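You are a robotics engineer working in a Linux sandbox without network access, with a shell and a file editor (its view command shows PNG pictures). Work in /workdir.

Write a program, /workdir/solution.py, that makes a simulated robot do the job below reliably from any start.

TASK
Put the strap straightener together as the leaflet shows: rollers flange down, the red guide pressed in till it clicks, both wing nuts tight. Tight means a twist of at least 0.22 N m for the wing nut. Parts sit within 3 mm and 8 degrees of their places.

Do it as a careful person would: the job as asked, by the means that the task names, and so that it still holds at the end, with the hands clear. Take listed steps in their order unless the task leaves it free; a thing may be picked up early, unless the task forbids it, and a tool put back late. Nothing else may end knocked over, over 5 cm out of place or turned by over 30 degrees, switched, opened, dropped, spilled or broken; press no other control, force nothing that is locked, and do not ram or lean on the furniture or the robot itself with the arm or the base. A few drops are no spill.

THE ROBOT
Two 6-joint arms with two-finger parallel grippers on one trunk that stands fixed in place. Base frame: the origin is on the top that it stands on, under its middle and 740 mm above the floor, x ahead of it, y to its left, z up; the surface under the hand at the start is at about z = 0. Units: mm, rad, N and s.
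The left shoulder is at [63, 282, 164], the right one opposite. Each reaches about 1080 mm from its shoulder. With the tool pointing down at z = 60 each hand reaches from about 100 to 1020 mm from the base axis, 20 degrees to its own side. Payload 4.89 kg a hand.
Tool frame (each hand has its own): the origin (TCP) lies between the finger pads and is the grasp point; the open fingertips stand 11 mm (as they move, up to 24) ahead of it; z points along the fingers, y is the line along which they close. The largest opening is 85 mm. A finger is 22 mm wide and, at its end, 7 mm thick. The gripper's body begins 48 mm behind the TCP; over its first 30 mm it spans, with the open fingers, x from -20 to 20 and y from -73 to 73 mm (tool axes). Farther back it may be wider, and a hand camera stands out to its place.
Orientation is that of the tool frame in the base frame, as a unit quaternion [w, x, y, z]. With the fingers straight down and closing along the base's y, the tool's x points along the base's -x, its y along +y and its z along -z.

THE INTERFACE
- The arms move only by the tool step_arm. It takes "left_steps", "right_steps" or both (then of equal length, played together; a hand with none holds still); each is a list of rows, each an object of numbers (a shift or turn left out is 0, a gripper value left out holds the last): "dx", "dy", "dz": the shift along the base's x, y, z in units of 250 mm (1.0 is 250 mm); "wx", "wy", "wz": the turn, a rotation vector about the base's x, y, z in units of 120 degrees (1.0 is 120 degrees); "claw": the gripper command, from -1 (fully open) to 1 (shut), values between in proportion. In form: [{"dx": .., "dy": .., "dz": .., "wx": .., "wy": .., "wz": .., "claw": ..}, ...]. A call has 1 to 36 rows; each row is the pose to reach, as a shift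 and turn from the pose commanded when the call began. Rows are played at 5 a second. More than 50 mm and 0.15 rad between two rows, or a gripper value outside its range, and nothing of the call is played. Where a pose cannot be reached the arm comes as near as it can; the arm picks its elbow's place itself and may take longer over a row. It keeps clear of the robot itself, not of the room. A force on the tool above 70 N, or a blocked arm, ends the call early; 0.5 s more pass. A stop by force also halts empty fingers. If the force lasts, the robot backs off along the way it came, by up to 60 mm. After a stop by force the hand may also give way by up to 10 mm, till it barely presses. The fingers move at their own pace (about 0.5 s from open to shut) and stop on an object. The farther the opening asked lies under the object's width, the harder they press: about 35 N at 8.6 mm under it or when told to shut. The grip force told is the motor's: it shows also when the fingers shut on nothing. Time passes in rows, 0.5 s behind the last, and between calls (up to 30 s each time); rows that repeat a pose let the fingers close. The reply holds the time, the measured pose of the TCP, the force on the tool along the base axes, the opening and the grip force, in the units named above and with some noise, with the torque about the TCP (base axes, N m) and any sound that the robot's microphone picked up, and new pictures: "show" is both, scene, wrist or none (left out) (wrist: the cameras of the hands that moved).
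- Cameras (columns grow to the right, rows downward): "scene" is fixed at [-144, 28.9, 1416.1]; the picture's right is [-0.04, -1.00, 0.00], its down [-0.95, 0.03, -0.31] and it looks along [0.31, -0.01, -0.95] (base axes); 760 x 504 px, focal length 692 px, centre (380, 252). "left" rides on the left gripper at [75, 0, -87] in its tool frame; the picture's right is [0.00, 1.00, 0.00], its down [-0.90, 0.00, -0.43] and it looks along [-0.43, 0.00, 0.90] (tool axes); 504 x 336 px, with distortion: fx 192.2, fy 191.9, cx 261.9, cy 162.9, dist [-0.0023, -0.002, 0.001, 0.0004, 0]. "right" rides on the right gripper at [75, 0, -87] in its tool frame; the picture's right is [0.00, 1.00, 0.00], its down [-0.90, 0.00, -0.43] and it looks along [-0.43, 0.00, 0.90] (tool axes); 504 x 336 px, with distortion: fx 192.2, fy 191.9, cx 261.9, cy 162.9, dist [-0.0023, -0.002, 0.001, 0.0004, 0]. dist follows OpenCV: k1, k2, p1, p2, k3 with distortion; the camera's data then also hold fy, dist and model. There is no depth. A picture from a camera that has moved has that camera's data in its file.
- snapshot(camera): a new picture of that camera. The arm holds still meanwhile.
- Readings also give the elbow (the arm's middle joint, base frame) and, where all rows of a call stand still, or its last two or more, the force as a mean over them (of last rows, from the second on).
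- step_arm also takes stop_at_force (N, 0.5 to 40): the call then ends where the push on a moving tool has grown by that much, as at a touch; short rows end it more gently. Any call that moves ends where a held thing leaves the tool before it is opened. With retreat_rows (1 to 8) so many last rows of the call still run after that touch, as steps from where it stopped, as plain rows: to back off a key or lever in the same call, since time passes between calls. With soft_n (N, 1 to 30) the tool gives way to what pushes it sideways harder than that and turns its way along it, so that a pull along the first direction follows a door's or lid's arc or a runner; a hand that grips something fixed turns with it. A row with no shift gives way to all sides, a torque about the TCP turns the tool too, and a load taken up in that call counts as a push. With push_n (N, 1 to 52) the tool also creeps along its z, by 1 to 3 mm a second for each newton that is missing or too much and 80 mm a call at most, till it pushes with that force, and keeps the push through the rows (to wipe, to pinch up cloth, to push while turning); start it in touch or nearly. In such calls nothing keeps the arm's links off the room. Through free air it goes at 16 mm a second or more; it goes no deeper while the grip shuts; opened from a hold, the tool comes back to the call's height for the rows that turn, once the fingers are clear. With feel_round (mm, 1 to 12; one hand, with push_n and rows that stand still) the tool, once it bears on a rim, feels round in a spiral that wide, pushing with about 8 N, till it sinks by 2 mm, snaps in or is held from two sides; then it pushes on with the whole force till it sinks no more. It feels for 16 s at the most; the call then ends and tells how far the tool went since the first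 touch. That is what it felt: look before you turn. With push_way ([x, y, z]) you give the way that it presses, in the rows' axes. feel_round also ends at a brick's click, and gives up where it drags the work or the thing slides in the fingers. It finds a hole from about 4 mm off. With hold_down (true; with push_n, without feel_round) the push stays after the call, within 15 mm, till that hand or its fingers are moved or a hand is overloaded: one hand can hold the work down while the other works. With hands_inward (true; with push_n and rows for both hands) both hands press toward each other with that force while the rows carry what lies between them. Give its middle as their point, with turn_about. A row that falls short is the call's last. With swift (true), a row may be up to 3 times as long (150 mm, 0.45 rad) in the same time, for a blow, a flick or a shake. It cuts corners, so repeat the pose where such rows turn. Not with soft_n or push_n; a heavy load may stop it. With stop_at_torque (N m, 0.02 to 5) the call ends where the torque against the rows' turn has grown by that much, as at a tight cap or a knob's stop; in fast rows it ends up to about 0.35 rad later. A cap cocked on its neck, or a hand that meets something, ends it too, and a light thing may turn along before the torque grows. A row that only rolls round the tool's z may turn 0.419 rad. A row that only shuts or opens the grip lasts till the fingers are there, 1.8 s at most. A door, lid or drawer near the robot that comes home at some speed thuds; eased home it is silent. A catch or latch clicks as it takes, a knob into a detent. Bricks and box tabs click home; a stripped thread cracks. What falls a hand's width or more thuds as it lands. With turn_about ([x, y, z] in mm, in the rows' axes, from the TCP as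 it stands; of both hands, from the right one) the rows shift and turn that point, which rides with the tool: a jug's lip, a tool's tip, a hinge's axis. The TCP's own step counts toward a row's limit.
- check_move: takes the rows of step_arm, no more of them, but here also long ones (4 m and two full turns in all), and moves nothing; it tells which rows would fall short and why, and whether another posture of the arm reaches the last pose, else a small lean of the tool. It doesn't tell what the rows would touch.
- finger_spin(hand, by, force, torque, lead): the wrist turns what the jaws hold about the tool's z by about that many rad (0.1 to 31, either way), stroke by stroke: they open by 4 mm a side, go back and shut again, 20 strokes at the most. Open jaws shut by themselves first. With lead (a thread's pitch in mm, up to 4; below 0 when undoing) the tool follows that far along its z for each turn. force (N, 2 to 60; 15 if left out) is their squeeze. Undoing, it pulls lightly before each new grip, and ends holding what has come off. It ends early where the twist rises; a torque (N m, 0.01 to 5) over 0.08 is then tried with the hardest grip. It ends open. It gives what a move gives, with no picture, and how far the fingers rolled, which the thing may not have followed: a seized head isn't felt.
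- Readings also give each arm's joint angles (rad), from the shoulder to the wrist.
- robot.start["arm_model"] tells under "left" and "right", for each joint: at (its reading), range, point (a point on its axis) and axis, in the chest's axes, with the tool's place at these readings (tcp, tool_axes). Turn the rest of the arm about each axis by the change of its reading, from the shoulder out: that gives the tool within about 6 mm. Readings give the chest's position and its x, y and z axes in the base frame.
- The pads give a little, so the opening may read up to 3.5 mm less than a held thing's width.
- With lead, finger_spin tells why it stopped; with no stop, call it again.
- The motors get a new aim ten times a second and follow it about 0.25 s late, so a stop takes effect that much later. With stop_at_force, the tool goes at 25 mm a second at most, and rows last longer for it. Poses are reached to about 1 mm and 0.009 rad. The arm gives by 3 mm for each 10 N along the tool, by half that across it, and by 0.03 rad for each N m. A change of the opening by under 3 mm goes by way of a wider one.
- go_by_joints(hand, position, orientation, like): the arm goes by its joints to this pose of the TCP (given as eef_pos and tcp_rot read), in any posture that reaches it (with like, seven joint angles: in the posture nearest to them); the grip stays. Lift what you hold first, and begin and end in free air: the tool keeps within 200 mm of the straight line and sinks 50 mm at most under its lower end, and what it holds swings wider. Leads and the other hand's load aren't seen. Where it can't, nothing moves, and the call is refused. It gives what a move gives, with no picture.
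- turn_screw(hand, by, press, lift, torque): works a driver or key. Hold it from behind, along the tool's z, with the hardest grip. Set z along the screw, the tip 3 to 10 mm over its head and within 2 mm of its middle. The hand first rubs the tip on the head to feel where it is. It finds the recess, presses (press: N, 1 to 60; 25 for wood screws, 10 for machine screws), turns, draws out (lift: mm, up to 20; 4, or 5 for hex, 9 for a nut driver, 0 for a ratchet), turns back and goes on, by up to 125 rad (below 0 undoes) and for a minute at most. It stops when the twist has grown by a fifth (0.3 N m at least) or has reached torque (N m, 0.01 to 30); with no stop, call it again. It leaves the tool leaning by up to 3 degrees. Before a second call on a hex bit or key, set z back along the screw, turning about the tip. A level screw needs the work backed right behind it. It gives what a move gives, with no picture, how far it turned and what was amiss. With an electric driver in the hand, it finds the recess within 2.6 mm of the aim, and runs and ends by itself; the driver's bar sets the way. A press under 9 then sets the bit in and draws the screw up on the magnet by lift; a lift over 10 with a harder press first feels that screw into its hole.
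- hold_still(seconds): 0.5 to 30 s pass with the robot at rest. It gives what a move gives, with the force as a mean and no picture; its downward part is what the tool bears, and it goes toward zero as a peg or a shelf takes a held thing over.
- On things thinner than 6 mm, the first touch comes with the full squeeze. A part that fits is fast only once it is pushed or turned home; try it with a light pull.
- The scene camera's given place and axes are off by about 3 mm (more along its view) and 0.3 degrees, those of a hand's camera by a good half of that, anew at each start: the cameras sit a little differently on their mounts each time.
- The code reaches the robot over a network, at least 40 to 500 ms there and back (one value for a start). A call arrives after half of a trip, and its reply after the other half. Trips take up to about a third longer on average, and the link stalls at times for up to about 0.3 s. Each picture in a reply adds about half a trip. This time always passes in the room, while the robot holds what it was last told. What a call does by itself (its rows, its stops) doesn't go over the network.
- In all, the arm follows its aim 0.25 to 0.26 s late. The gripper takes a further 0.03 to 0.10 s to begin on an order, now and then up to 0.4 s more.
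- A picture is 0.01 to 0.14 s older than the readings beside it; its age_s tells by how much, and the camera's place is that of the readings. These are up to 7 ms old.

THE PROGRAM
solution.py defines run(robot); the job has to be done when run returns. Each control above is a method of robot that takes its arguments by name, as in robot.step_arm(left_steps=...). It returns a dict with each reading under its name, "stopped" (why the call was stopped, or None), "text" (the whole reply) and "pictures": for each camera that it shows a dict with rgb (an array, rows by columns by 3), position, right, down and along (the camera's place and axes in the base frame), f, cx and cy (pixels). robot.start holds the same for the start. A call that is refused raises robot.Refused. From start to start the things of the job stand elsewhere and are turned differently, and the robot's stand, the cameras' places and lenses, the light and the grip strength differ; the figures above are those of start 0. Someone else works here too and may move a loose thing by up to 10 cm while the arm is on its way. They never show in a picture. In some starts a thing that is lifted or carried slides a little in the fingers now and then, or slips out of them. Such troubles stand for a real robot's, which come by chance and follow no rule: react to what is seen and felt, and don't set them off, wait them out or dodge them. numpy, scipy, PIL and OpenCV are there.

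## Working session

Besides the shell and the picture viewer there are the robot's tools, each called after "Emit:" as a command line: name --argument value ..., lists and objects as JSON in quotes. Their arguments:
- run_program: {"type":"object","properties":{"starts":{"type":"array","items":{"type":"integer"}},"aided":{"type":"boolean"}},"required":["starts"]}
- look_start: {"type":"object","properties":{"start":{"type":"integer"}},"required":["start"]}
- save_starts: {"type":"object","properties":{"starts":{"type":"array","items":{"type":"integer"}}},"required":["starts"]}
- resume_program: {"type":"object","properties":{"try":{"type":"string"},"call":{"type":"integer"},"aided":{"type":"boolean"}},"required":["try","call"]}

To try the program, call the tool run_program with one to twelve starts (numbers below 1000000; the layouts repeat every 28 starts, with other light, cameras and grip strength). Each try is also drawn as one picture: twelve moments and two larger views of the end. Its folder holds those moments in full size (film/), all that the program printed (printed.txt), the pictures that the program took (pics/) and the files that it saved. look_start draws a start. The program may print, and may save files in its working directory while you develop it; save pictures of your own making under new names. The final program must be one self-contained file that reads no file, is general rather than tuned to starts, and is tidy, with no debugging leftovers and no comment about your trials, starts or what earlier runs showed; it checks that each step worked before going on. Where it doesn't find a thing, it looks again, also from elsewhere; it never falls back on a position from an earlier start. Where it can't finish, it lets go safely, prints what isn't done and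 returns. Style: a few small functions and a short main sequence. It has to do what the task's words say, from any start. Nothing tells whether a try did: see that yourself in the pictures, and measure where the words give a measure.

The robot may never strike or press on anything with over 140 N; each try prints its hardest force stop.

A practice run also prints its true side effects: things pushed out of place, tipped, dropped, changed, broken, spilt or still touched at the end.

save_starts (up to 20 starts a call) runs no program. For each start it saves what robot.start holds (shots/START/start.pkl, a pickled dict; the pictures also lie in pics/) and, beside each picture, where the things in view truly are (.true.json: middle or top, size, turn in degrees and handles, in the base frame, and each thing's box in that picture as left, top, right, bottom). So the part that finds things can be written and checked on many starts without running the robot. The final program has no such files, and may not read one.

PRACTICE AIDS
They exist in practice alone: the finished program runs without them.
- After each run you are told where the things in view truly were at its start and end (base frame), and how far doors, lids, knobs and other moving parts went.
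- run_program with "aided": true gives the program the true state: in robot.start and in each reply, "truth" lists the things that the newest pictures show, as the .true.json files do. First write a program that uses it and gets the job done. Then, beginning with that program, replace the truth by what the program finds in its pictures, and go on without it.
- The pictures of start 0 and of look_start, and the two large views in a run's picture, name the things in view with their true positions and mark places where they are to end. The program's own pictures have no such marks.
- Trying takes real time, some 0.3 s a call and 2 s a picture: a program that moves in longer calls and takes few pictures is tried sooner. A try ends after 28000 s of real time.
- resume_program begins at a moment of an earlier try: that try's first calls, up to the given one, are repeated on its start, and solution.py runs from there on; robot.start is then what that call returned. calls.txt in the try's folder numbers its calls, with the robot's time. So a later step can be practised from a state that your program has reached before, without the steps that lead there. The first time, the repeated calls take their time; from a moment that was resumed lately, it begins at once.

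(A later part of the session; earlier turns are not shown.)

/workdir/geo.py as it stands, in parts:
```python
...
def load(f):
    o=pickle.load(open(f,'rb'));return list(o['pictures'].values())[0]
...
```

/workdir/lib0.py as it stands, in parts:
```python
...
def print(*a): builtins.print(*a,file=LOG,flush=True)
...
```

Emit:
run_program --starts '[48,49,50,51,52,53,54,55,56,57]' --aided true

```text
start 48: the program ran to its end; ended at 1649 s after 889 calls; force stops 1, the hardest at 70 N; side effects: none; picture: runs/032_start48/film.png
truly, at the start (base frame, mm): straightener base middle [244.0, -19.0, 30.0], turned -96.0 degrees; axle middle [106.0, 177.0, 28.0], turned -102.0 degrees; roller middle [78.0, 273.0, 11.0], turned -154.0 degrees; axle middle [100.0, 147.0, 28.0], turned -102.0 degrees; roller middle [3.0, -157.0, 11.0], turned -53.0 degrees; axle middle [94.0, 118.0, 28.0], turned -102.0 degrees; axle middle [88.0, 89.0, 28.0], turned -102.0 degrees; roller middle [316.0, -268.0, 11.0], turned -91.0 degrees; axle middle [82.0, 59.0, 28.0], turned -102.0 degrees; roller middle [472.0, 94.0, 11.0], turned -103.0 degrees; brass spacer middle [160.0, 25.0, 11.0], turned -132.0 degrees; brass spacer middle [324.0, -192.0, 11.0], turned 104.0 degrees; cover plate middle [377.0, -58.0, 17.0], turned -73.0 degrees; wing nut middle [420.0, 151.0, 10.0], turned -158.0 degrees; strap guide middle [192.0, -235.0, 17.0], turned 73.0 degrees; leaflet middle [622.0, -68.0, 133.0], turned -90.0 degrees
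truly, at the end (base frame, mm): straightener base middle [244.0, -18.0, 30.0], turned -96.0 degrees; axle middle [223.0, -85.0, 30.0], turned -81.0 degrees; roller middle [223.0, -85.0, 29.0], turned -178.0 degrees; axle middle [253.0, -60.0, 30.0], turned -51.0 degrees; roller middle [252.0, -60.0, 29.0], turned 77.0 degrees; axle middle [259.0, -4.0, 30.0], turned 99.0 degrees; roller middle [229.0, -30.0, 29.0], turned -126.0 degrees; axle middle [235.0, 26.0, 30.0], turned -63.0 degrees; roller middle [259.0, -4.0, 29.0], turned -116.0 degrees; axle middle [229.0, -29.0, 30.0], turned -54.0 degrees; roller middle [235.0, 26.0, 29.0], turned -119.0 degrees; cover plate middle [244.0, -31.0, 43.0], turned -96.0 degrees; wing nut middle [252.0, -120.0, 56.0], turned 36.0 degrees; wing nut middle [270.0, 55.0, 56.0], turned -39.0 degrees; strap guide middle [255.0, 93.0, 25.0], turned 84.0 degrees; plate rest middle [376.0, -58.0, 7.0], turned -73.0 degrees
DROPPED axle 1 at [91.9, 125.7, 124.8, -69.0, 18.3] lift
DROPPED wing nut 14 at [104.1, -85.3, 124.1, -100.4, -0.1] way
DROPPED wing nut 15 at [420.5, 151.3, 126.1, 22.8, 19.8] lift
The straightener is put together.

start 49: the program ran to its end; ended at 4534 s after 2484 calls; force stops 0; side effects: none; picture: runs/032_start49/film.png
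truly, at the start (base frame, mm): straightener base middle [255.0, -35.0, 30.0], turned -96.0 degrees; axle middle [189.0, 289.0, 28.0], turned -86.0 degrees; roller middle [154.0, -79.0, 11.0], turned -169.0 degrees; axle middle [191.0, 259.0, 28.0], turned -86.0 degrees; roller middle [270.0, -340.0, 11.0], turned -68.0 degrees; axle middle [193.0, 229.0, 28.0], turned -86.0 degrees; roller middle [110.0, 298.0, 11.0], turned 116.0 degrees; axle middle [196.0, 200.0, 28.0], turned -86.0 degrees; roller middle [359.0, -345.0, 11.0], turned -147.0 degrees; axle middle [198.0, 170.0, 28.0], turned -86.0 degrees; roller middle [280.0, 229.0, 11.0], turned -76.0 degrees; brass spacer middle [432.0, -135.0, 11.0], turned 112.0 degrees; brass spacer middle [195.0, -238.0, 11.0], turned 78.0 degrees; cover plate middle [400.0, 21.0, 17.0], turned -65.0 degrees; wing nut middle [359.0, -132.0, 10.0], turned -131.0 degrees; wing nut middle [74.0, -60.0, 10.0], turned -120.0 degrees
truly, at the end (base frame, mm): straightener base middle [255.0, -35.0, 30.0], turned -96.0 degrees; axle middle [265.0, -76.0, 30.0], turned -78.0 degrees; roller middle [154.0, -79.0, 11.0], turned -169.0 degrees; axle middle [241.0, -46.0, 30.0], turned -77.0 degrees; roller middle [270.0, -340.0, 11.0], turned -68.0 degrees; axle middle [253.0, 250.0, 4.0], turned 11.0 degrees; roller middle [110.0, 298.0, 11.0], turned 116.0 degrees; axle middle [270.0, -20.0, 30.0], turned -77.0 degrees; roller middle [359.0, -345.0, 11.0], turned -147.0 degrees; axle middle [246.0, 10.0, 30.0], turned -76.0 degrees; roller middle [280.0, 229.0, 11.0], turned -76.0 degrees; brass spacer middle [432.0, -135.0, 11.0], turned 112.0 degrees; brass spacer middle [195.0, -238.0, 11.0], turned 78.0 degrees; cover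 plate middle [400.0, 21.0, 17.0], turned -65.0 degrees; wing nut middle [359.0, -132.0, 10.0], turned -131.0 degrees; wing nut middle [74.0, -60.0, 10.0], turned -120.0 degrees
DROPPED axle 2 at [196.4, 227.0, 124.6, -47.7, -19.8] lift
the part is not where it was seen
the arm fell short
the arm fell short
the arm fell short
the arm fell short
the fingers did not close on the part
the arm fell short
the part is not to be seen
the part is not to be seen
no grasp is in reach
no grasp is in reach
the fingers did not close on the part
no grasp is in reach
no grasp is in reach
the part is not to be seen
no grasp is in reach
no grasp is in reach
the part is not to be seen
the part is not to be seen
the part is not to be seen
no grasp is in reach
no grasp is in reach
the part is not where it was seen
Not done: axle, white roller, orange roller, white roller, orange roller, white roller, spacer, spacer, guide, cover, wing nut, wing nut

start 50: the program ran to its end; ended at 4069 s after 2577 calls; force stops 0; side effects: handle block was pushed out of place; picture: runs/032_start50/film.png
truly, at the start (base frame, mm): straightener base middle [244.0, 37.0, 30.0], turned -91.0 degrees; roller middle [131.0, 17.0, 11.0], turned 168.0 degrees; roller middle [133.0, 92.0, 11.0], turned 40.0 degrees; roller middle [321.0, 368.0, 11.0], turned -86.0 degrees; roller middle [103.0, -156.0, 11.0], turned 78.0 degrees; brass spacer middle [295.0, -181.0, 11.0], turned -161.0 degrees; brass spacer middle [347.0, -138.0, 11.0], turned -16.0 degrees; cover plate middle [362.0, 64.0, 17.0], turned -73.0 degrees; wing nut middle [390.0, 199.0, 10.0], turned 19.0 degrees; wing nut middle [156.0, -82.0, 10.0], turned -62.0 degrees; strap guide middle [453.0, -274.0, 17.0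], turned -31.0 degrees; leaflet middle [569.0, 88.0, 133.0], turned -98.0 degrees; woven hamper middle [600.0, 500.0, 90.0], turned -85.0 degrees; plate rest middle [362.0, 63.0, 7.0], turned -73.0 degrees
truly, at the end (base frame, mm): straightener base middle [243.0, 37.0, 30.0], turned -91.0 degrees; roller middle [231.0, 80.0, 29.0], turned 168.0 degrees; roller middle [229.0, 24.0, 29.0], turned -132.0 degrees; roller middle [229.0, -31.0, 29.0], turned 114.0 degrees; brass spacer middle [261.0, -65.0, 29.0], turned 132.0 degrees; cover plate middle [245.0, 25.0, 43.0], turned -91.0 degrees; wing nut middle [310.0, 143.0, 10.0], turned 7.0 degrees; wing nut middle [263.0, 112.0, 56.0], turned -35.0 degrees; strap guide middle [245.0, 148.0, 25.0], turned 89.0 degrees; basket handle middle [290.0, -423.0, 65.0], turned -60.0 degrees; brass pin middle [284.0, -364.0, 23.0], turned -46.0 degrees; brass pin middle [240.0, -389.0, 23.0], turned -107.0 degrees; handle holder middle [275.0, -398.0, 12.0], turned -60.0 degrees; shopping basket middle [297.0, -584.0, 55.0], turned -78.0 degrees; leaflet middle [609.0, -540.0, 133.0], turned -90.0 degrees; basket handle middle [260.0, -715.0, 65.0], turned -90.0 degrees
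DROPPED spacer 11 at [294.2, -182.1, 125.4, -75.5, 1.1] lift
DROPPED wing nut 14 at [310.0, 144.1, 124.9, 6.0, 0.2] way
stopped in row 4 (right hand): the force on the tool changed by as much as was asked; the commanded pose now lies on the row's line, as far along as the tool got
stopped in row 4 (right hand): the force on the tool changed by as much as was asked; the commanded pose now lies on the row's line, as far along as the tool got
stopped in row 4 (right hand): the force on the tool changed by as much as was asked; the commanded pose now lies on the row's line, as far along as the tool got
stopped in row 4 (right hand): the force on the tool changed by as much as was asked; the commanded pose now lies on the row's line, as far along as the tool got
stopped in row 4 (right hand): the force on the tool changed by as much as was asked; the commanded pose now lies on the row's line, as far along as the tool got
stopped in row 4 (left hand): the force on the tool changed by as much as was asked; the commanded pose now lies on the row's line, as far along as the tool got
the part is not where it was seen
no grasp is in reach
stopped in row 3 (right hand): the force on the tool changed by as much as was asked; the commanded pose now lies on the row's line, as far along as the tool got
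no grasp is in reach
no grasp is in reach
no grasp is in reach
no grasp is in reach
the part is not to be seen
the part is not to be seen
the part is not to be seen
the part is not to be seen
the part is not to be seen
the part is not to be seen
no grasp is in reach
the part is not to be seen
Not done: wing nut

start 51: the program ran to its end; ended at 1528 s after 848 calls; force stops 0; side effects: none; picture: runs/032_start51/film.png
truly, at the start (base frame, mm): straightener base middle [247.0, -27.0, 30.0], turned 97.0 degrees; axle middle [223.0, 270.0, 28.0], turned -97.0 degrees; roller middle [473.0, 121.0, 11.0], turned 146.0 degrees; axle middle [219.0, 240.0, 28.0], turned -97.0 degrees; roller middle [123.0, -187.0, 11.0], turned 118.0 degrees; axle middle [216.0, 210.0, 28.0], turned -97.0 degrees; roller middle [116.0, 53.0, 11.0], turned 145.0 degrees; axle middle [212.0, 181.0, 28.0], turned -97.0 degrees; roller middle [168.0, -329.0, 11.0], turned -20.0 degrees; axle middle [208.0, 151.0, 28.0], turned -97.0 degrees; brass spacer middle [333.0, -253.0, 11.0], turned 166.0 degrees; brass spacer middle [476.0, -204.0, 11.0], turned -92.0 degrees; cover plate middle [404.0, -31.0, 17.0], turned -112.0 degrees; wing nut middle [415.0, -258.0, 10.0], turned 144.0 degrees; wing nut middle [189.0, -238.0, 10.0], turned -112.0 degrees; leaflet middle [605.0, -164.0, 133.0], turned -88.0 degrees
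truly, at the end (base frame, mm): straightener base middle [245.0, -27.0, 30.0], turned 97.0 degrees; axle middle [251.0, 43.0, 30.0], turned -98.0 degrees; roller middle [257.0, -13.0, 29.0], turned 130.0 degrees; axle middle [257.0, -13.0, 30.0], turned -67.0 degrees; roller middle [234.0, -44.0, 29.0], turned 123.0 degrees; axle middle [227.0, 12.0, 30.0], turned -97.0 degrees; roller middle [264.0, -68.0, 29.0], turned 154.0 degrees; axle middle [234.0, -44.0, 30.0], turned -96.0 degrees; roller middle [227.0, 11.0, 29.0], turned 85.0 degrees; axle middle [264.0, -69.0, 30.0], turned -68.0 degrees; roller middle [251.0, 43.0, 29.0], turned 5.0 degrees; brass spacer middle [235.0, -104.0, 29.0], turned 163.0 degrees; cover plate middle [242.0, -15.0, 43.0], turned 97.0 degrees; wing nut middle [235.0, -104.0, 56.0], turned -149.0 degrees; wing nut middle [215.0, 71.0, 56.0], turned 43.0 degrees; strap guide middle [258.0, -138.0, 25.0], turned -83.0 degrees
DROPPED guide 12 at [194.6, -124.8, 122.3, -66.4, -22.4] way
DROPPED wing nut 14 at [415.8, -256.4, 124.8, -35.3, 1.2] lift
DROPPED wing nut 15 at [190.3, -237.0, 125.0, -111.7, 2.4] lift
The straightener is put together.

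start 52: the program ran to its end; ended at 1732 s after 1005 calls; force stops 0; side effects: none; picture: runs/032_start52/film.png
truly, at the start (base frame, mm): straightener base middle [273.0, -48.0, 30.0], turned -91.0 degrees; roller middle [328.0, 236.0, 11.0], turned -10.0 degrees; roller middle [409.0, -216.0, 11.0], turned 69.0 degrees; roller middle [343.0, 124.0, 11.0], turned -152.0 degrees; roller middle [13.0, -112.0, 11.0], turned 163.0 degrees; roller middle [475.0, -124.0, 11.0], turned -69.0 degrees; brass spacer middle [156.0, -31.0, 11.0], turned -13.0 degrees; brass spacer middle [197.0, -69.0, 11.0], turned -10.0 degrees; cover plate middle [370.0, -42.0, 17.0], turned -88.0 degrees; wing nut middle [444.0, 40.0, 10.0], turned 60.0 degrees; wing nut middle [169.0, -333.0, 10.0], turned -177.0 degrees; strap guide middle [313.0, -240.0, 17.0], turned -150.0 degrees; woven hamper middle [600.0, 400.0, 90.0], turned -85.0 degrees; leaflet middle [618.0, -32.0, 133.0], turned -90.0 degrees; leaflet middle [609.0, -640.0, 133.0], turned -90.0 degrees
truly, at the end (base frame, mm): straightener base middle [273.0, -48.0, 30.0], turned -91.0 degrees; cover plate middle [275.0, -61.0, 43.0], turned -91.0 degrees; wing nut middle [293.0, 27.0, 56.0], turned -134.0 degrees; wing nut middle [128.0, -339.0, 7.0], turned 63.0 degrees; strap guide middle [275.0, 63.0, 25.0], turned -92.0 degrees; brass pin middle [235.0, -415.0, 23.0], turned -90.0 degrees; handle holder middle [260.0, -440.0, 12.0], turned -90.0 degrees; brass pin middle [285.0, -415.0, 23.0], turned -90.0 degrees; basket handle middle [260.0, -465.0, 65.0], turned -90.0 degrees; shopping basket middle [290.0, -640.0, 55.0], turned -90.0 degrees; plate rest middle [370.0, -42.0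, 7.0], turned -88.0 degrees
DROPPED axle 1 at [126.4, 142.9, 125.5, -156.5, -8.7] lift
DROPPED wing nut 14 at [350.9, 31.1, 124.8, 42.8, -0.0] way
DROPPED wing nut 15 at [168.7, -332.6, 123.7, -176.1, 12.2] lift
stopped in row 4 (left hand): the held thing left the tool; the commanded pose is now the measured one
the fingers did not close on the part
no grasp is in reach
the fingers did not close on the part
the arm fell short
the arm fell short
the arm fell short
the arm fell short
the arm fell short
the arm fell short
the arm fell short
the arm fell short
the arm fell short
the arm fell short
the arm fell short
the arm fell short
the arm fell short
the arm fell short
the arm fell short
the arm fell short
Not done: wing nut

start 53: the program ran to its end; ended at 4330 s after 2787 calls; force stops 0; side effects: none; picture: runs/032_start53/film.png
truly, at the start (base frame, mm): straightener base middle [236.0, -18.0, 30.0], turned 91.0 degrees; roller middle [201.0, 202.0, 11.0], turned 107.0 degrees; roller middle [206.0, -243.0, 11.0], turned -130.0 degrees; roller middle [324.0, 164.0, 11.0], turned -19.0 degrees; roller middle [76.0, -48.0, 11.0], turned -24.0 degrees; brass spacer middle [351.0, -268.0, 11.0], turned 103.0 degrees; brass spacer middle [125.0, -115.0, 11.0], turned 68.0 degrees; cover plate middle [395.0, -61.0, 17.0], turned -67.0 degrees; wing nut middle [143.0, 40.0, 10.0], turned 107.0 degrees; wing nut middle [404.0, -250.0, 10.0], turned -110.0 degrees; strap guide middle [131.0, -199.0, 17.0], turned -74.0 degrees; woven hamper middle [600.0, 400.0, 90.0], turned -85.0 degrees; leaflet middle [595.0, -127.0, 133.0], turned -93.0 degrees; leaflet middle [609.0, -640.0, 133.0], turned -90.0 degrees; plate rest middle [395.0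, -61.0, 7.0], turned -67.0 degrees; brass pin middle [285.0, -415.0, 23.0], turned -90.0 degrees
truly, at the end (base frame, mm): straightener base middle [235.0, -19.0, 30.0], turned 91.0 degrees; cover plate middle [232.0, -7.0, 43.0], turned 90.0 degrees; wing nut middle [182.0, 73.0, 10.0], turned 102.0 degrees; wing nut middle [216.0, -95.0, 56.0], turned 40.0 degrees; strap guide middle [236.0, -131.0, 25.0], turned -90.0 degrees; basket handle middle [260.0, -465.0, 65.0], turned -90.0 degrees; brass pin middle [285.0, -415.0, 23.0], turned -90.0 degrees; brass pin middle [235.0, -415.0, 23.0], turned -90.0 degrees; handle holder middle [260.0, -440.0, 12.0], turned -90.0 degrees; shopping basket middle [290.0, -640.0, 55.0], turned -90.0 degrees; leaflet middle [609.0, -640.0, 133.0], turned -90.0 degrees; basket handle middle [260.0, -815.0, 65.0], turned -90.0 degrees; plate rest middle [395.0, -61.0, 7.0], turned -67.0 degrees; leaflet middle [595.0, -127.0, 133.0], turned -93.0 degrees
the part has gone
DROPPED axle 1 at [93.1, 86.3, 125.0, -121.7, 10.5] lift
DROPPED wing nut 14 at [144.7, 39.3, 125.5, 196.8, -17.5] lift
stopped in row 4 (right hand): the force on the tool changed by as much as was asked; the commanded pose now lies on the row's line, as far along as the tool got
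stopped in row 3 (right hand): the force on the tool changed by as much as was asked; the commanded pose now lies on the row's line, as far along as the tool got
stopped in row 4 (right hand): the force on the tool changed by as much as was asked; the commanded pose now lies on the row's line, as far along as the tool got
stopped in row 4 (right hand): the force on the tool changed by as much as was asked; the commanded pose now lies on the row's line, as far along as the tool got
stopped in row 3 (left hand): the force on the tool changed by as much as was asked; the commanded pose now lies on the row's line, as far along as the tool got
no grasp is in reach
stopped in row 3 (left hand): the force on the tool changed by as much as was asked; the commanded pose now lies on the row's line, as far along as the tool got
the part is not to be seen
no grasp is in reach
no grasp is in reach
stopped in row 4 (left hand): the force on the tool changed by as much as was asked; the commanded pose now lies on the row's line, as far along as the tool got
the part is not to be seen
the part is not to be seen
the part is not where it was seen
the part is not to be seen
the part is not to be seen
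the part is not to be seen
the part is not where it was seen
the part is not to be seen
the part is not to be seen
the part is not to be seen
the arm fell short
Not done: wing nut

start 54: the program ran to its end; ended at 3599 s after 1719 calls; force stops 0; side effects: none; picture: runs/032_start54/film.png
truly, at the start (base frame, mm): straightener base middle [249.0, -32.0, 30.0], turned -87.0 degrees; roller middle [502.0, 197.0, 11.0], turned 62.0 degrees; roller middle [151.0, -155.0, 11.0], turned -15.0 degrees; roller middle [140.0, 220.0, 11.0], turned -171.0 degrees; roller middle [218.0, -229.0, 11.0], turned 113.0 degrees; roller middle [335.0, 133.0, 11.0], turned -154.0 degrees; brass spacer middle [427.0, -288.0, 11.0], turned -1.0 degrees; brass spacer middle [152.0, -225.0, 11.0], turned -179.0 degrees; cover plate middle [376.0, -38.0, 17.0], turned -101.0 degrees; wing nut middle [83.0, -32.0, 10.0], turned -19.0 degrees; wing nut middle [182.0, -293.0, 10.0], turned -34.0 degrees; woven hamper middle [600.0, 400.0, 90.0], turned -85.0 degrees; leaflet middle [600.0, -129.0, 133.0], turned -89.0 degrees; plate rest middle [376.0, -38.0, 7.0], turned -101.0 degrees
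truly, at the end (base frame, mm): straightener base middle [248.0, -32.0, 30.0], turned -87.0 degrees; axle middle [238.0, -101.0, 30.0], turned -70.0 degrees; roller middle [238.0, -100.0, 29.0], turned 69.0 degrees; axle middle [263.0, -71.0, 30.0], turned -92.0 degrees; roller middle [261.0, -16.0, 29.0], turned -30.0 degrees; axle middle [235.0, -45.0, 30.0], turned -80.0 degrees; roller middle [235.0, -45.0, 29.0], turned -137.0 degrees; axle middle [260.0, -16.0, 30.0], turned -71.0 degrees; roller middle [263.0, -71.0, 29.0], turned 22.0 degrees; axle middle [232.0, 11.0, 30.0], turned -72.0 degrees; roller middle [232.0, 10.0, 29.0], turned -112.0 degrees; cover plate middle [250.0, -45.0, 43.0], turned -87.0 degrees; wing nut middle [262.0, 45.0, 56.0], turned 53.0 degrees; wing nut middle [272.0, -131.0, 56.0], turned 33.0 degrees; strap guide middle [242.0, 80.0, 25.0], turned 94.0 degrees; plate rest middle [375.0, -38.0, 7.0], turned -101.0 degrees
the part has gone
DROPPED orange roller 6 at [152.1, -151.8, 125.1, 69.2, -12.7] lift
DROPPED wing nut 14 at [319.0, -212.1, 123.9, -89.9, -9.7] lift
the arm fell short
DROPPED wing nut 15 at [182.6, -292.7, 125.5, -34.1, -13.9] lift
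the part has gone
the nut does not come tight
stopped in row 4 (left hand): the force on the tool changed by as much as was asked; the commanded pose now lies on the row's line, as far along as the tool got
stopped in row 5 (left hand): the force on the tool changed by as much as was asked; the commanded pose now lies on the row's line, as far along as the tool got
the nut does not come tight
the part is not where it was seen
the nut does not come tight
the nut does not come tight
the part is not where it was seen
The straightener is put together.

start 55: the program ran to its end; ended at 1610 s after 882 calls; force stops 0; side effects: none; picture: runs/032_start55/film.png
truly, at the start (base frame, mm): straightener base middle [174.0, -4.0, 30.0], turned -49.0 degrees; axle middle [217.0, 291.0, 28.0], turned -101.0 degrees; roller middle [346.0, 343.0, 11.0], turned -27.0 degrees; roller middle [269.0, -229.0, 11.0], turned -4.0 degrees; roller middle [197.0, -239.0, 11.0], turned 26.0 degrees; roller middle [458.0, -65.0, 11.0], turned 147.0 degrees; brass spacer middle [317.0, -151.0, 11.0], turned 67.0 degrees; brass spacer middle [483.0, -216.0, 11.0], turned 156.0 degrees; cover plate middle [360.0, -8.0, 17.0], turned -76.0 degrees; wing nut middle [406.0, -240.0, 10.0], turned 21.0 degrees; wing nut middle [243.0, -165.0, 10.0], turned 49.0 degrees; strap guide middle [87.0, -207.0, 17.0], turned -60.0 degrees; leaflet middle [615.0, -39.0, 133.0], turned -89.0 degrees; woven hamper middle [600.0, 400.0, 90.0], turned -85.0 degrees; plate rest middle [359.0, -8.0, 7.0], turned -76.0 degrees; brass pin middle [285.0, -415.0, 23.0], turned -90.0 degrees
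truly, at the end (base frame, mm): straightener base middle [174.0, -4.0, 30.0], turned -49.0 degrees; axle middle [211.0, -25.0, 30.0], turned -91.0 degrees; roller middle [172.0, -22.0, 29.0], turned -28.0 degrees; axle middle [172.0, -22.0, 30.0], turned -123.0 degrees; axle middle [174.0, 17.0, 30.0], turned -68.0 degrees; roller middle [208.0, -64.0, 29.0], turned -158.0 degrees; axle middle [135.0, 20.0, 30.0], turned -80.0 degrees; axle middle [208.0, -64.0, 30.0], turned -93.0 degrees; roller middle [135.0, 20.0, 29.0], turned -28.0 degrees; cover plate middle [183.0, -11.0, 43.0], turned -49.0 degrees; wing nut middle [254.0, -67.0, 56.0], turned 36.0 degrees; wing nut middle [139.0, 66.0, 56.0], turned -56.0 degrees; strap guide middle [101.0, 80.0, 25.0], turned -49.0 degrees; plate rest middle [359.0, -8.0, 7.0], turned -76.0 degrees; axle holder middle [204.0, 232.0, 10.0], turned -101.0 degrees
DROPPED axle 0 at [194.5, 173.2, 124.8, -113.5, 13.0] lift
DROPPED wing nut 14 at [242.3, -165.4, 125.0, -41.8, 4.5] lift
DROPPED wing nut 15 at [405.2, -240.6, 125.6, 21.2, -3.8] lift
The straightener is put together.

start 56: the program ran to its end; ended at 1737 s after 834 calls; force stops 0; side effects: none; picture: runs/032_start56/film.png
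truly, at the start (base frame, mm): straightener base middle [264.0, -31.0, 30.0], turned -93.0 degrees; roller middle [117.0, 26.0, 11.0], turned -136.0 degrees; roller middle [147.0, -238.0, 11.0], turned -100.0 degrees; roller middle [410.0, 146.0, 11.0], turned 153.0 degrees; roller middle [385.0, -323.0, 11.0], turned -19.0 degrees; roller middle [551.0, 156.0, 11.0], turned 13.0 degrees; brass spacer middle [89.0, -220.0, 11.0], turned 48.0 degrees; brass spacer middle [148.0, -156.0, 11.0], turned -176.0 degrees; cover plate middle [368.0, -47.0, 17.0], turned -88.0 degrees; wing nut middle [230.0, -255.0, 10.0], turned -148.0 degrees; wing nut middle [386.0, -223.0, 10.0], turned 141.0 degrees; strap guide middle [438.0, -66.0, 17.0], turned 20.0 degrees; woven hamper middle [600.0, 400.0, 90.0], turned -85.0 degrees; leaflet middle [581.0, -100.0, 133.0], turned -86.0 degrees; plate rest middle [367.0, -47.0, 7.0], turned -88.0 degrees
truly, at the end (base frame, mm): straightener base middle [264.0, -30.0, 30.0], turned -93.0 degrees; axle middle [247.0, -98.0, 30.0], turned -78.0 degrees; roller middle [253.0, 13.0, 29.0], turned -108.0 degrees; axle middle [275.0, -71.0, 30.0], turned -106.0 degrees; roller middle [278.0, -16.0, 29.0], turned -65.0 degrees; axle middle [250.0, -42.0, 30.0], turned -44.0 degrees; roller middle [250.0, -42.0, 29.0], turned 141.0 degrees; axle middle [278.0, -16.0, 30.0], turned -42.0 degrees; roller middle [275.0, -72.0, 29.0], turned -87.0 degrees; axle middle [252.0, 14.0, 30.0], turned -48.0 degrees; roller middle [247.0, -98.0, 29.0], turned 100.0 degrees; cover plate middle [265.0, -42.0, 43.0], turned -93.0 degrees; wing nut middle [286.0, 44.0, 56.0], turned 44.0 degrees; wing nut middle [278.0, -132.0, 56.0], turned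 -143.0 degrees; strap guide middle [269.0, 81.0, 25.0], turned 87.0 degrees; plate rest middle [368.0, -47.0, 7.0], turned -88.0 degrees
DROPPED white roller 5 at [119.5, 28.9, 124.2, 61.3, -3.1] lift
DROPPED wing nut 14 at [229.9, -255.4, 124.8, -147.6, 3.0] lift
DROPPED wing nut 15 at [387.1, -222.0, 125.2, -39.0, 4.9] lift
The straightener is put together.

start 57: the program ran to its end; ended at 1605 s after 877 calls; force stops 0; side effects: none; picture: runs/032_start57/film.png
truly, at the start (base frame, mm): straightener base middle [185.0, -58.0, 30.0], turned -97.0 degrees; roller middle [243.0, 243.0, 11.0], turned -53.0 degrees; axle middle [83.0, 217.0, 28.0], turned -92.0 degrees; roller middle [284.0, -328.0, 11.0], turned -124.0 degrees; axle middle [82.0, 187.0, 28.0], turned -92.0 degrees; roller middle [474.0, 241.0, 11.0], turned 77.0 degrees; axle middle [81.0, 157.0, 28.0], turned -92.0 degrees; roller middle [383.0, -392.0, 11.0], turned 157.0 degrees; axle middle [80.0, 127.0, 28.0], turned -92.0 degrees; roller middle [293.0, 318.0, 11.0], turned 115.0 degrees; brass spacer middle [241.0, -238.0, 11.0], turned -122.0 degrees; brass spacer middle [270.0, 62.0, 11.0], turned -35.0 degrees; cover plate middle [403.0, -30.0, 17.0], turned -87.0 degrees; wing nut middle [379.0, -302.0, 10.0], turned 171.0 degrees; wing nut middle [92.0, -185.0, 10.0], turned -82.0 degrees; strap guide middle [338.0, -241.0, 17.0], turned 61.0 degrees
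truly, at the end (base frame, mm): straightener base middle [183.0, -57.0, 30.0], turned -97.0 degrees; axle middle [161.0, -123.0, 30.0], turned -82.0 degrees; roller middle [175.0, -12.0, 29.0], turned -60.0 degrees; axle middle [192.0, -99.0, 30.0], turned -68.0 degrees; roller middle [199.0, -44.0, 29.0], turned -103.0 degrees; axle middle [168.0, -67.0, 30.0], turned -50.0 degrees; roller middle [162.0, -124.0, 29.0], turned 105.0 degrees; axle middle [198.0, -43.0, 30.0], turned -51.0 degrees; roller middle [192.0, -99.0, 29.0], turned 154.0 degrees; axle middle [175.0, -12.0, 30.0], turned -52.0 degrees; roller middle [168.0, -68.0, 29.0], turned 100.0 degrees; brass spacer middle [189.0, -158.0, 29.0], turned -130.0 degrees; cover plate middle [184.0, -70.0, 43.0], turned -97.0 degrees; wing nut middle [190.0, -159.0, 56.0], turned -150.0 degrees; wing nut middle [212.0, 16.0, 56.0], turned 38.0 degrees; strap guide middle [197.0, 54.0, 25.0], turned 83.0 degrees
DROPPED orange roller 8 at [314.2, -282.9, 125.0, -94.0, 11.0] way
the part has gone
DROPPED wing nut 14 at [92.5, -185.7, 124.8, -81.7, -0.6] lift
DROPPED wing nut 15 at [378.8, -303.0, 124.7, -8.6, -10.6] lift
The straightener is put together.
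```

```bash
cd /workdir && ls runs | tail -11 && ./sm 032 7 190
```

```text
031_start47
032_start48
032_start49
032_start50
032_start51
032_start52
032_start53
032_start54
032_start55
032_start56
032_start57
== runs/032_start48 150 pics, 1648.5 END cpu 203
  33.0 CALIB left 0.86 [ 0.7 -1.9 -3. ] [229.7, -29.1, 0.0, -95.9, 0.0]
 131.8 !  DROPPED axle 1 at [91.9, 125.7, 124.8, -69.0, 18.3] lift
 154.4 PLAN axl(102,136,22 y-116 t90 s0) 0.83 left RELAY [106.3, 133.8, 40.3, -25.9, 0.0] [264.3, 189.5, 22.2, 330.0, 0.0] w 46.0 cost 111 checks 11
 176.2 PLAN axl(102,138,22 y-115 t90 s0) 0.74 left RELAY [106.8, 135.9, 40.3, -24.8, 0.0] [264.3, 189.5, 22.2, 330.0, 0.0] w 46.0 cost 110 checks 4
 223.7 PLAN axl(260,193,4 y60 t90 s0) 0.62 left RELAY [271.8, 213.8, 25.5, 60.4, -45.0] [309.3, 203.4, 47.0, 60.0, 45.0] w 8 cost 0 checks 9
 252.1 PLAN axl(260,191,4 y60 t90 s0) 0.63 left RELAY [248.0, 170.7, 25.5, -120.1, -45.0] [300.7, 210.5, 47.0, 240.0, 45.0] w 8 cost 0 checks 4
 709.7 CALIB right 0.89 [ 0.3 -0.5 -3.4] [228.6, -28.9, 0.0, -95.8, 0.0]
== runs/032_start49 658 pics, 4533.7 END cpu 1878
  31.5 CALIB left 0.92 [ 1.6  0.5 -0.5] [241.5, -46.1, 0.0, -95.5, 0.0]
 150.2 !  DROPPED axle 2 at [196.4, 227.0, 124.6, -47.7, -19.8] lift
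 263.0 ! choose/refind the part is not where it was seen
 388.5 PLAN axl(252,255,4 y-81 t90 s0) 0.50 left RELAY [251.6, 260.4, 27.2, -81.1, -22.5] [350.0, -209.0, 27.2, 270.0, -22.5] w 7.901506724761077 cost 115 checks 38
 434.6 CALIB right 0.83 [1.1 1.8 0.3] [240.9, -44.9, 0.0, -95.8, 0.0]
 434.6 PLAN axl(254,249,4 y-78 t90 s0) 0.58 right RELAY [249.8, 270.0, 26.8, -78.0, 33.8] [350.0, -191.9, 44.6, 90.0, -56.2] w 8 cost 13 checks 11
 446.2 ! pick_up/approach/travel/go the arm fell short
== runs/032_start50 645 pics, 4069.2 END cpu 1188
  31.0 CALIB left 0.84 [ 0.3 -1.4 -0.5] [229.4, 24.8, 0.0, -91.1, 0.0]
 198.4 CALIB right 0.86 [ 2.   1.3 -2.9] [228.5, 24.4, 0.0, -91.3, 0.0]
 577.4 !  DROPPED spacer 11 at [294.2, -182.1, 125.4, -75.5, 1.1] lift
 595.5 PLAN spa(261,-248,8 y-126 t90 s0) 0.64 right RELAY [272.2, -232.5, 25.5, 54.1, -45.0] [304.9, 225.1, 30.0, 330.0, 45.0] w 16 cost 8 checks 9
 623.3 PLAN spa(260,-247,8 y55 t90 s0) 0.58 right RELAY [271.2, -231.9, 25.5, 54.6, -45.0] [304.9, 225.1, 30.0, 330.0, 45.0] w 16 cost 7 checks 6
 870.8 !  DROPPED wing nut 14 at [310.0, 144.1, 124.9, 6.0, 0.2] way
 907.4 ! pick_up/go stopped in row 4 (right hand): the force on the tool changed by as much as was asked
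== runs/032_start51 129 pics, 1527.8 END cpu 139
  33.2 CALIB left 0.88 [-1.   0.6  1.5] [259.0, -12.6, 0.0, 97.0, 0.0]
 666.0 !  DROPPED guide 12 at [194.6, -124.8, 122.3, -66.4, -22.4] way
 689.4 PLAN gui(206,-149,7 y74 t90 s0) 0.72 left RELAY [200.7, -168.5, 25.4, -105.9, -45.0] [320.0, 135.0, 36.9, 90.0, 45.0] w 22 cost 51 checks 13
 718.5 PLAN gui(206,-149,7 y74 t90 s0) 0.78 left RELAY [200.2, -168.2, 25.4, -106.1, -45.0] [320.0, 135.0, 36.9, 90.0, 45.0] w 22 cost 53 checks 4
 969.7 !  DROPPED wing nut 14 at [415.8, -256.4, 124.8, -35.3, 1.2] lift
1242.9 !  DROPPED wing nut 15 at [190.3, -237.0, 125.0, -111.7, 2.4] lift
== runs/032_start52 161 pics, 1731.8 END cpu 211
  32.9 CALIB left 0.87 [ 1.1  1.  -1.9] [259.1, -60.3, 0.0, -91.4, 0.0]
 137.8 !  DROPPED axle 1 at [126.4, 142.9, 125.5, -156.5, -8.7] lift
 283.2 CALIB right 0.88 [ 1.7  0.6 -1.5] [258.4, -61.4, 0.0, -91.3, 0.0]
 283.2 PLAN axl(93,87,4 y-118 t90 s0) 0.57 right RELAY [104.5, 108.5, 25.5, 62.3, -45.0] [309.3, -299.8, 47.0, 300.0, 45.0] w 8 cost 4 checks 9
 305.0 PLAN axl(92,84,4 y-117 t90 s0) 0.59 right RELAY [103.5, 105.7, 25.5, 62.6, -45.0] [309.3, -300.6, 47.0, 300.0, 45.0] w 8 cost 4 checks 6
 997.6 !  DROPPED wing nut 14 at [350.9, 31.1, 124.8, 42.8, -0.0] way
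1037.2 PLAN win(348,31,23 y43 t0 s0) 0.65 LEANS right RELAY [354.3, 24.4, 39.7, -47.2, -22.5] [328.1, 156.3, 27.2, 330.0, -22.5] w 14.81532510892714 cost 128 checks 4
== runs/032_start53 720 pics, 4329.7 END cpu 1231
  30.8 CALIB left 0.93 [0.2 0.6 0. ] [249.6, -5.8, 0.0, 91.3, 0.0]
  76.4 ! pick_up the part has gone
 163.9 !  DROPPED axle 1 at [93.1, 86.3, 125.0, -121.7, 10.5] lift
 541.0 CALIB right 0.85 [ 1.4  1.1 -2.1] [250.5, -6.2, 0.0, 91.3, 0.0]
 842.0 !  DROPPED wing nut 14 at [144.7, 39.3, 125.5, 196.8, -17.5] lift
 884.6 ! pick_up/go stopped in row 4 (right hand): the force on the tool changed by as much as was asked
 928.1 ! pick_up/go stopped in row 3 (right hand): the force on the tool changed by as much as was asked
== runs/032_start54 283 pics, 3598.7 END cpu 441
  33.8 CALIB left 0.89 [ 2.8 -0.9 -2.2] [235.5, -45.2, 0.0, -86.9, 0.0]
 264.1 CALIB right 0.9 [-1.1  0.2  0.9] [236.3, -45.5, 0.0, -86.8, 0.0]
 349.6 ! pick_up the part has gone
 454.8 !  DROPPED orange roller 6 at [152.1, -151.8, 125.1, 69.2, -12.7] lift
 957.3 PLAN win(83,-32,10 y252 t0 s0) 0.60 left RELAY [92.1, -34.9, 27.2, -198.0, 22.5] [320.0, -202.8, 27.2, 270.0, 22.5] w 14.815325108927063 cost 101 checks 9
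 967.5 PLAN win(82,-32,10 y251 t0 s0) 0.44 left RELAY [90.8, -35.0, 27.2, -199.2, 22.5] [320.0, -202.8, 27.2, 270.0, 22.5] w 14.81532510892707 cost 101 checks 5
1045.5 !  DROPPED wing nut 14 at [319.0, -212.1, 123.9, -89.9, -9.7] lift
== runs/032_start55 142 pics, 1609.6 END cpu 178
  33.4 CALIB left 0.89 [ 0.4  1.1 -0.2] [171.2, -22.7, 0.0, 310.6, 0.0]
  93.4 !  DROPPED axle 0 at [194.5, 173.2, 124.8, -113.5, 13.0] lift
 241.3 PLAN axl(250,164,4 y76 t90 s0) 0.68 left RELAY [244.2, 141.1, 25.5, -104.4, -45.0] [309.3, 157.7, 47.0, 60.0, 45.0] w 8 cost 1 checks 4
 253.7 PLAN axl(251,165,4 y-104 t90 s0) 0.63 left RELAY [244.9, 141.4, 25.5, -104.2, -45.0] [309.3, 157.7, 47.0, 60.0, 45.0] w 8 cost 1 checks 4
 640.0 CALIB right 0.91 [ 0.7  0.5 -1.6] [171.8, -23.5, 0.0, 310.7, 0.0]
 979.0 !  DROPPED wing nut 14 at [242.3, -165.4, 125.0, -41.8, 4.5] lift
1242.8 !  DROPPED wing nut 15 at [405.2, -240.6, 125.6, 21.2, -3.8] lift
== runs/032_start56 140 pics, 1736.7 END cpu 210
  35.2 CALIB left 0.89 [ 0.3 -1.1 -1.3] [250.3, -42.4, 0.0, -92.8, 0.0]
 247.0 CALIB right 0.81 [ 2.  -0.3 -3.4] [250.6, -43.1, 0.0, -93.2, 0.0]
 399.9 !  DROPPED white roller 5 at [119.5, 28.9, 124.2, 61.3, -3.1] lift
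1022.8 !  DROPPED wing nut 14 at [229.9, -255.4, 124.8, -147.6, 3.0] lift
1286.9 !  DROPPED wing nut 15 at [387.1, -222.0, 125.2, -39.0, 4.9] lift
1331.8 PLAN win(432,-259,10 y53 t180 s0) 0.76 left RELAY [421.2, -251.4, 26.8, -36.8, 33.8] [281.3, 194.7, 21.0, 240.0, -56.3] w 15 cost 12 checks 5
1396.3 PLAN win(272,182,12 y63 t45 s90) 0.54 left RELAY [268.0, 174.6, 26.8, -117.2, -33.8] [292.5, -236.1, 26.0, 240.0, 11.2] w 15 cost 2 checks 13
== runs/032_start57 141 pics, 1605.2 END cpu 168
  32.0 CALIB left 0.92 [-1.1 -0.4 -0.1] [169.7, -69.4, 0.0, -97.3, 0.0]
 212.6 CALIB right 0.88 [-1.9  2.  -1.3] [170.4, -69.0, 0.0, -97.3, 0.0]
 481.3 !  DROPPED orange roller 8 at [314.2, -282.9, 125.0, -94.0, 11.0] way
 566.7 ! pick_up the part has gone
 968.1 !  DROPPED wing nut 14 at [92.5, -185.7, 124.8, -81.7, -0.6] lift
1232.6 !  DROPPED wing nut 15 at [378.8, -303.0, 124.7, -8.6, -10.6] lift
1253.4 PLAN win(324,-296,10 y84 t180 s0) 0.75 left RELAY [306.5, -294.7, 25.5, -185.7, -45.0] [320.0, 15.8, 24.7, 90.0, 45.0] w 15 cost 8 checks 9
```

```bash
cd /workdir && python3 t30.py 032 | cut -c1-210; python3 - <<'EOF'
import pickle,glob,numpy as np
from scipy.spatial.transform import Rotation as R
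for f in sorted(glob.glob('runs/032*/data.pkl')):
    D=pickle.load(open(f,'rb'));o=[]
    for a,d in zip(D,D[1:]):
        if 'insert/look' in a['tag'] and d['clock']-a['clock']>90 and sum(a['filled'])>=14:
            w,x,y,z=d['reply'][d['hand']+'_tcp_rot'];m=R.from_quat([x,y,z,w]).as_matrix();o.append((float(round(np.degrees(np.arccos(-m[2,2])),1)),round(d['clock']-a['clock'])))
    print(f[5:17],o)
EOF
```

```text
start48 17  131.8 TROUBLE  DROPPED axle 1 at [91.9, 1 -> ['axle [-165, -149, 28] t7', 'axle [-152, -145, 24] t90']
start48 117 1050.1 TROUBLE  DROPPED wing nut 14 at [10 -> ['axle [-27, 27, 30] t180']
start48 128 1301.2 TROUBLE  DROPPED wing nut 15 at [42 -> ['axle [-28, 27, 30] t180', 'wing nut [-221, 223, 10] t180']
start49 21  150.2 TROUBLE  DROPPED axle 2 at [196.4,  -> ['axle [-296, -17, 4] t90']
start50 71  577.4 TROUBLE  DROPPED spacer 11 at [294. -> ['brass spacer [270, 39, 8] t90']
start50 108  870.8 TROUBLE  DROPPED wing nut 14 at [31 -> []
start51 71  666.0 TROUBLE  DROPPED guide 12 at [194.6 -> ['roller [27, 30, 29] t0', 'brass spacer [-89, 36, 29] t0']
start51 104  969.7 TROUBLE  DROPPED wing nut 14 at [41 -> []
start51 115 1242.9 TROUBLE  DROPPED wing nut 15 at [19 -> []
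start52 17  137.8 TROUBLE  DROPPED axle 1 at [126.4,  -> ['axle [-142, -169, 4] t90']
start52 109  997.6 TROUBLE  DROPPED wing nut 14 at [35 -> ['wing nut [-95, 89, 24] t0']
start52 128 1314.9 TROUBLE  DROPPED wing nut 15 at [16 -> ['wing nut [244, -138, 8] t90']
start52 135  stopped in row 4 (left hand): the held th -> ['wing nut [255, -140, 8] t90']
start53 24  163.9 TROUBLE  DROPPED axle 1 at [93.1, 8 -> []
start53 107  842.0 TROUBLE  DROPPED wing nut 14 at [14 -> []
start54 53  454.8 TROUBLE  DROPPED orange roller 6 at -> []
start54 114 1045.5 TROUBLE  DROPPED wing nut 14 at [31 -> ['wing nut [122, 77, 10] t180']
start54 154 1578.5 TROUBLE  DROPPED wing nut 15 at [18 -> ['wing nut [210, -113, 10] t180']
start55 13   93.4 TROUBLE  DROPPED axle 0 at [194.5,  -> ['axle [-153, 169, 28] t7', 'axle [-91, 183, 4] t90']
start55 109  979.0 TROUBLE  DROPPED wing nut 14 at [24 -> ['axle [56, 0, 30] t180']
start55 120 1242.8 TROUBLE  DROPPED wing nut 15 at [40 -> ['axle [57, 0, 30] t180', 'wing nut [308, -8, 10] t180']
start56 42  399.9 TROUBLE  DROPPED white roller 5 at  -> []
start56 100 1022.8 TROUBLE  DROPPED wing nut 14 at [22 -> []
start56 111 1286.9 TROUBLE  DROPPED wing nut 15 at [38 -> ['wing nut [209, 190, 10] t180']
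start57 54  481.3 TROUBLE  DROPPED orange roller 8 at -> []
start57 108  968.1 TROUBLE  DROPPED wing nut 14 at [92 -> []
start57 119 1232.6 TROUBLE  DROPPED wing nut 15 at [37 -> ['wing nut [207, 180, 10] t180']
032_start48/ [(0.3, 166), (0.6, 166)]
032_start49/ []
032_start50/ [(0.4, 182)]
032_start51/ [(0.4, 195), (0.2, 194)]
032_start52/ [(0.1, 158)]
032_start53/ [(0.1, 177)]
032_start54/ [(0.2, 157), (0.1, 228), (0.2, 164)]
032_start55/ [(0.2, 185), (0.1, 187)]
032_start56/ [(0.2, 171), (0.3, 170)]
032_start57/ [(0.3, 191), (0.3, 185)]
```

```bash
cd /workdir && ./ev 032_start49 150 1100 230 | grep -v "ONBASE\|SURVEY\|sweep\|comb" | sed 's/THINGS.*/THINGS/' | grep -v "THINGS\|SHOWS" | head -60
```

```text
 150.2 TROUBLE  DROPPED axle 2 at [196.4, 227.0, 124.6, -47.7, -19.8] lift
 171.6 PLAN axl(191,260,28 y-121 t0 s0) 0.76 left seat [193.2, 256.2, 53.8, -60.9, -11.2] [243.6, -50.3, 55.8, -65.4, -11.2] w 8 cost 1
 191.7 PIC 26 choose/look [200.5, 245.4, 121.3, -60.9, -11.3]
 191.7 PLAN axl(192,260,28 y-47 t0 s0) 0.81 left seat [193.1, 255.8, 53.8, -77.3, -11.2] [243.6, -50.3, 55.8, -65.4, -11.2] w 8 cost 0
 196.1 PIC 27 pick_up/look [193.1, 250.4, 82.1, -77.1, -11.6]
 206.8 PIC 28 insert/look [246.4, -51.9, 124.0, -65.2, -11.5] ('axle', [2.0, -0.1, -26.1], 0)
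 218.2 l insert/press/step {'push_n': 10, 'feel_round': 4} [242.8, -50.2, 55.5] w 7.6 F [-0.1, 1.4, 0.7] stopped in row 4 (left hand): it sank and bears again, or is held from two sides;  the left tool went since the first touch: 
 220.9 PIC 29 look [242.3, -50.0, 125.3, -65.3, -12.6]
 220.9 PLAN axl(189,290,28 y-89 t0 s0) 0.78 left seat [191.7, 281.1, 53.7, -74.5, -22.5] [269.5, -84.7, 55.7, -65.3, -22.5] w 8 cost 0
 226.9 PIC 30 choose/look [197.6, 255.9, 117.7, -74.5, -22.2]
 226.9 PLAN axl(191,290,28 y-89 t0 s0) 0.77 left seat [193.1, 281.0, 53.7, -74.5, -22.5] [269.5, -84.7, 55.7, -65.3, -22.5] w 8 cost 0
 231.2 PIC 31 pick_up/look [195.7, 270.4, 77.8, -74.4, -22.6]
 242.4 PIC 32 insert/look [270.8, -85.8, 124.0, -65.5, -22.4] ('axle', [1.5, -0.2, -26.4], 0)
 249.0 l insert/press/step {'push_n': 10, 'feel_round': 4} [268.9, -84.8, 55.2] w 7.8 F [0.5, -0.3, 0.2] stopped in row 4 (left hand): it sank and bears again, or is held from two sides;  the left tool went since the first touch: 
 252.1 PIC 33 look [268.4, -84.5, 124.8, -65.5, -23.4]
 252.1 PLAN axl(236,272,23 y-84 t0 s0) 0.50 left seat [240.7, 272.2, 48.8, 6.1, -11.2] [240.7, -101.9, 55.8, -5.3, -11.2] w 8 cost 0
 257.6 PIC 34 choose/overhead/remember/looks/look [237.9, 272.0, 110.7, 4.9, -0.2]
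 263.0 PIC 35 choose/overhead/remember/looks/look [233.7, 270.7, 109.4, -115.2, 0.1]
 263.0 TROUBLE choose/refind the part is not where it was seen
 388.5 PLAN axl(252,255,4 y-81 t90 s0) 0.50 left RELAY [251.6, 260.4, 27.2, -81.1, -22.5] [350.0, -209.0, 27.2, 270.0, -22.5] w 7.901506724761077 cost 115
 392.6 PIC 41 choose/overhead/remember/looks/look [252.4, 253.2, 111.4, 43.1, 0.2]
 398.0 PIC 42 choose/overhead/remember/looks/look [252.3, 255.7, 108.8, -76.9, -0.0]
 434.6 CALIB right 0.83 [1.1 1.8 0.3] [240.9, -44.9, 0.0, -95.8, 0.0]
 434.6 PLAN axl(254,249,4 y-78 t90 s0) 0.58 right RELAY [249.8, 270.0, 26.8, -78.0, 33.8] [350.0, -191.9, 44.6, 90.0, -56.2] w 8 cost 13
 446.2 r pick_up/approach/travel/go/step {} [242.2, 303.6, 198.9] w 21.9 F [-0.1, -0.1, 0.1]  right hand out of reach, approached as far as the arm can: row 2 (row 2: joint 3 at its end (1 is at the shoulder); short by 5.0 mm and 
 446.2 TROUBLE pick_up/approach/travel/go the arm fell short
 465.4 PLAN axl(253,255,4 y-80 t90 s0) 0.50 right RELAY [249.3, 276.6, 26.8, -80.4, 33.8] [350.0, -191.1, 44.6, 90.0, -56.2] w 8 cost 27
 483.1 PIC 52 choose/overhead/remember/looks/look [252.3, 257.8, 107.8, 168.0, -0.2]
 488.6 PIC 53 choose/overhead/remember/looks/look [253.6, 254.4, 112.1, 48.3, 0.0]
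 488.6 PLAN axl(253,251,4 y103 t90 s0) 0.57 right RELAY [248.6, 271.9, 26.8, -76.9, 33.8] [350.0, -191.1, 44.6, 90.0, -56.2] w 8 cost 26
 498.4 r pick_up/approach/travel/go/step {} [239.1, 306.1, 199.6] w 22.1 F [-0.6, -0.8, 0.0]  right hand out of reach, approached as far as the arm can: row 22 (row 22: joint 3 at its end (1 is at the shoulder); short by 2.0 mm an
 498.4 TROUBLE pick_up/approach/travel/go the arm fell short
 577.5 PLAN axl(253,252,4 y102 t90 s0) 0.53 right RELAY [248.2, 273.6, 26.8, -77.5, 33.8] [320.0, -251.0, 44.6, 90.0, -56.2] w 8 cost 34
 607.1 PIC 73 choose/overhead/remember/looks/look [252.0, 253.1, 111.1, 82.1, -0.3]
 612.6 PIC 74 choose/overhead/remember/looks/look [255.6, 252.5, 108.0, -37.6, 0.3]
 612.6 PLAN axl(254,251,4 y102 t90 s0) 0.56 right RELAY [249.0, 272.0, 26.8, -77.7, 33.8] [320.0, -251.0, 44.6, 90.0, -56.2] w 8 cost 34
 620.8 r pick_up/approach/travel/go/step {} [240.1, 306.9, 201.3] w 22.2 F [0.1, -0.4, -0.3]  right hand out of reach, approached as far as the arm can: row 11 (row 11: joint 3 at its end (1 is at the shoulder); short by 4.0 mm an
 620.8 TROUBLE pick_up/approach/travel/go the arm fell short
 860.1 PLAN axl(253,251,4 y102 t90 s0) 0.52 right RELAY [248.8, 271.7, 26.8, 102.0, -33.8] [331.4, -263.7, 44.6, 120.0, 56.2] w 8 cost 51
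 864.5 PIC 107 choose/overhead/remember/looks/look [251.1, 251.1, 110.6, 76.8, 0.2]
 870.0 PIC 108 choose/overhead/remember/looks/look [255.1, 251.6, 108.9, -42.9, -0.1]
 870.0 PLAN axl(254,250,4 y103 t90 s0) 0.56 right RELAY [248.7, 271.2, 26.8, 103.0, -33.8] [331.4, -263.7, 44.6, 120.0, 56.2] w 8 cost 52
 880.3 r pick_up/approach/travel/go/step {} [236.5, 299.7, 199.8] w 21.8 F [0.2, -0.4, -0.2]  right hand out of reach, approached as far as the arm can: row 25 (row 25: joint 3 at its end (1 is at the shoulder); short by 10.0 mm a
 880.3 TROUBLE pick_up/approach/travel/go the arm fell short
1014.9 PLAN axl(512,365,28 y-170 t0 s0) 0.52 left seat [499.7, 359.3, 53.3, 24.6, 33.8] [222.9, -106.1, 55.3, 24.2, 33.8] w 8 cost 24
1029.7 PIC 134 choose/look [464.0, 343.6, 112.2, 25.0, 33.8]
1029.7 PLAN axl(515,361,28 y-170 t0 s0) 0.39 left seat [502.9, 355.5, 53.3, 24.6, 33.8] [222.9, -106.1, 55.3, 24.2, 33.8] w 8 cost 35
1034.1 PIC 135 pick_up/look [490.5, 349.1, 75.3, 24.3, 33.8]
1040.4 TROUBLE pick_up the fingers did not close on the part
```

```bash
cd /workdir && ./ev 032_start52 1314 1600 250 | grep -v "ONBASE\|SURVEY\|sweep\|comb" | grep -v "THINGS\|SHOWS" | head -40; grep -n "70 N" runs/032_start48/log.txt | cut -c1-250
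```

```text
1314.9 TROUBLE  DROPPED wing nut 15 at [168.7, -332.6, 123.7, -176.1, 12.2] lift
1335.6 PLAN win(114,-301,8 y402 t90 s-17) 0.51 left RELAY [120.3, -295.3, 25.9, -137.9, 22.5] [328.7, -258.7, 25.8, 180.0, 22.5] w 37.24157366117515 cost 101
1358.0 PIC 133 choose/look [140.3, -276.6, 90.7, -138.1, 22.6]
1358.0 PLAN win(114,-302,8 y422 t90 s17) 0.48 left RELAY [118.5, -294.0, 25.9, -118.5, 22.5] [328.7, -258.7, 25.8, 180.0, 22.5] w 37.24157366117518 cost 101
1367.1 PIC 134 pick_up/look [123.5, -284.5, 51.3, -118.7, 22.4]
1375.8 l rise/go/step {} [118.3, -295.6, 42.0] w 0.0 F [0.0, 0.2, -0.1] stopped in row 4 (left hand): the held thing left the tool; 
1375.8 TROUBLE rise/go stopped in row 4 (left hand): the held thing left the tool
1399.3 PLAN win(113,-313,8 y96 t90 s-17) 0.57 left RELAY [112.3, -304.7, 25.9, -84.1, 22.5] [315.6, 183.7, 25.8, 420.0, 22.5] w 37.24157366117518 cost 101
1419.2 PIC 140 choose/look [108.2, -278.3, 89.4, -83.9, 22.5]
1419.2 PLAN win(115,-313,8 y85 t90 s-17) 0.44 left RELAY [115.8, -304.6, 25.9, -95.0, 22.5] [315.6, 183.7, 25.8, 420.0, 22.5] w 37.24157366117517 cost 102
1426.9 PIC 141 pick_up/look [117.2, -293.9, 51.0, -95.3, 22.5]
1433.5 TROUBLE pick_up the fingers did not close on the part
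1572.8 TROUBLE choose/plan no grasp is in reach
49: 192.0 l pick_up/grip/step {} [107.6, 135.5, 41.7] w 45.9 F [0.5, -0.9, 0.6] stopped in row 1 (left hand): the force on the tool passed its limit at 70 N (the readings are from after the stop);  T [-0.01, -0.03, -0.01]
```

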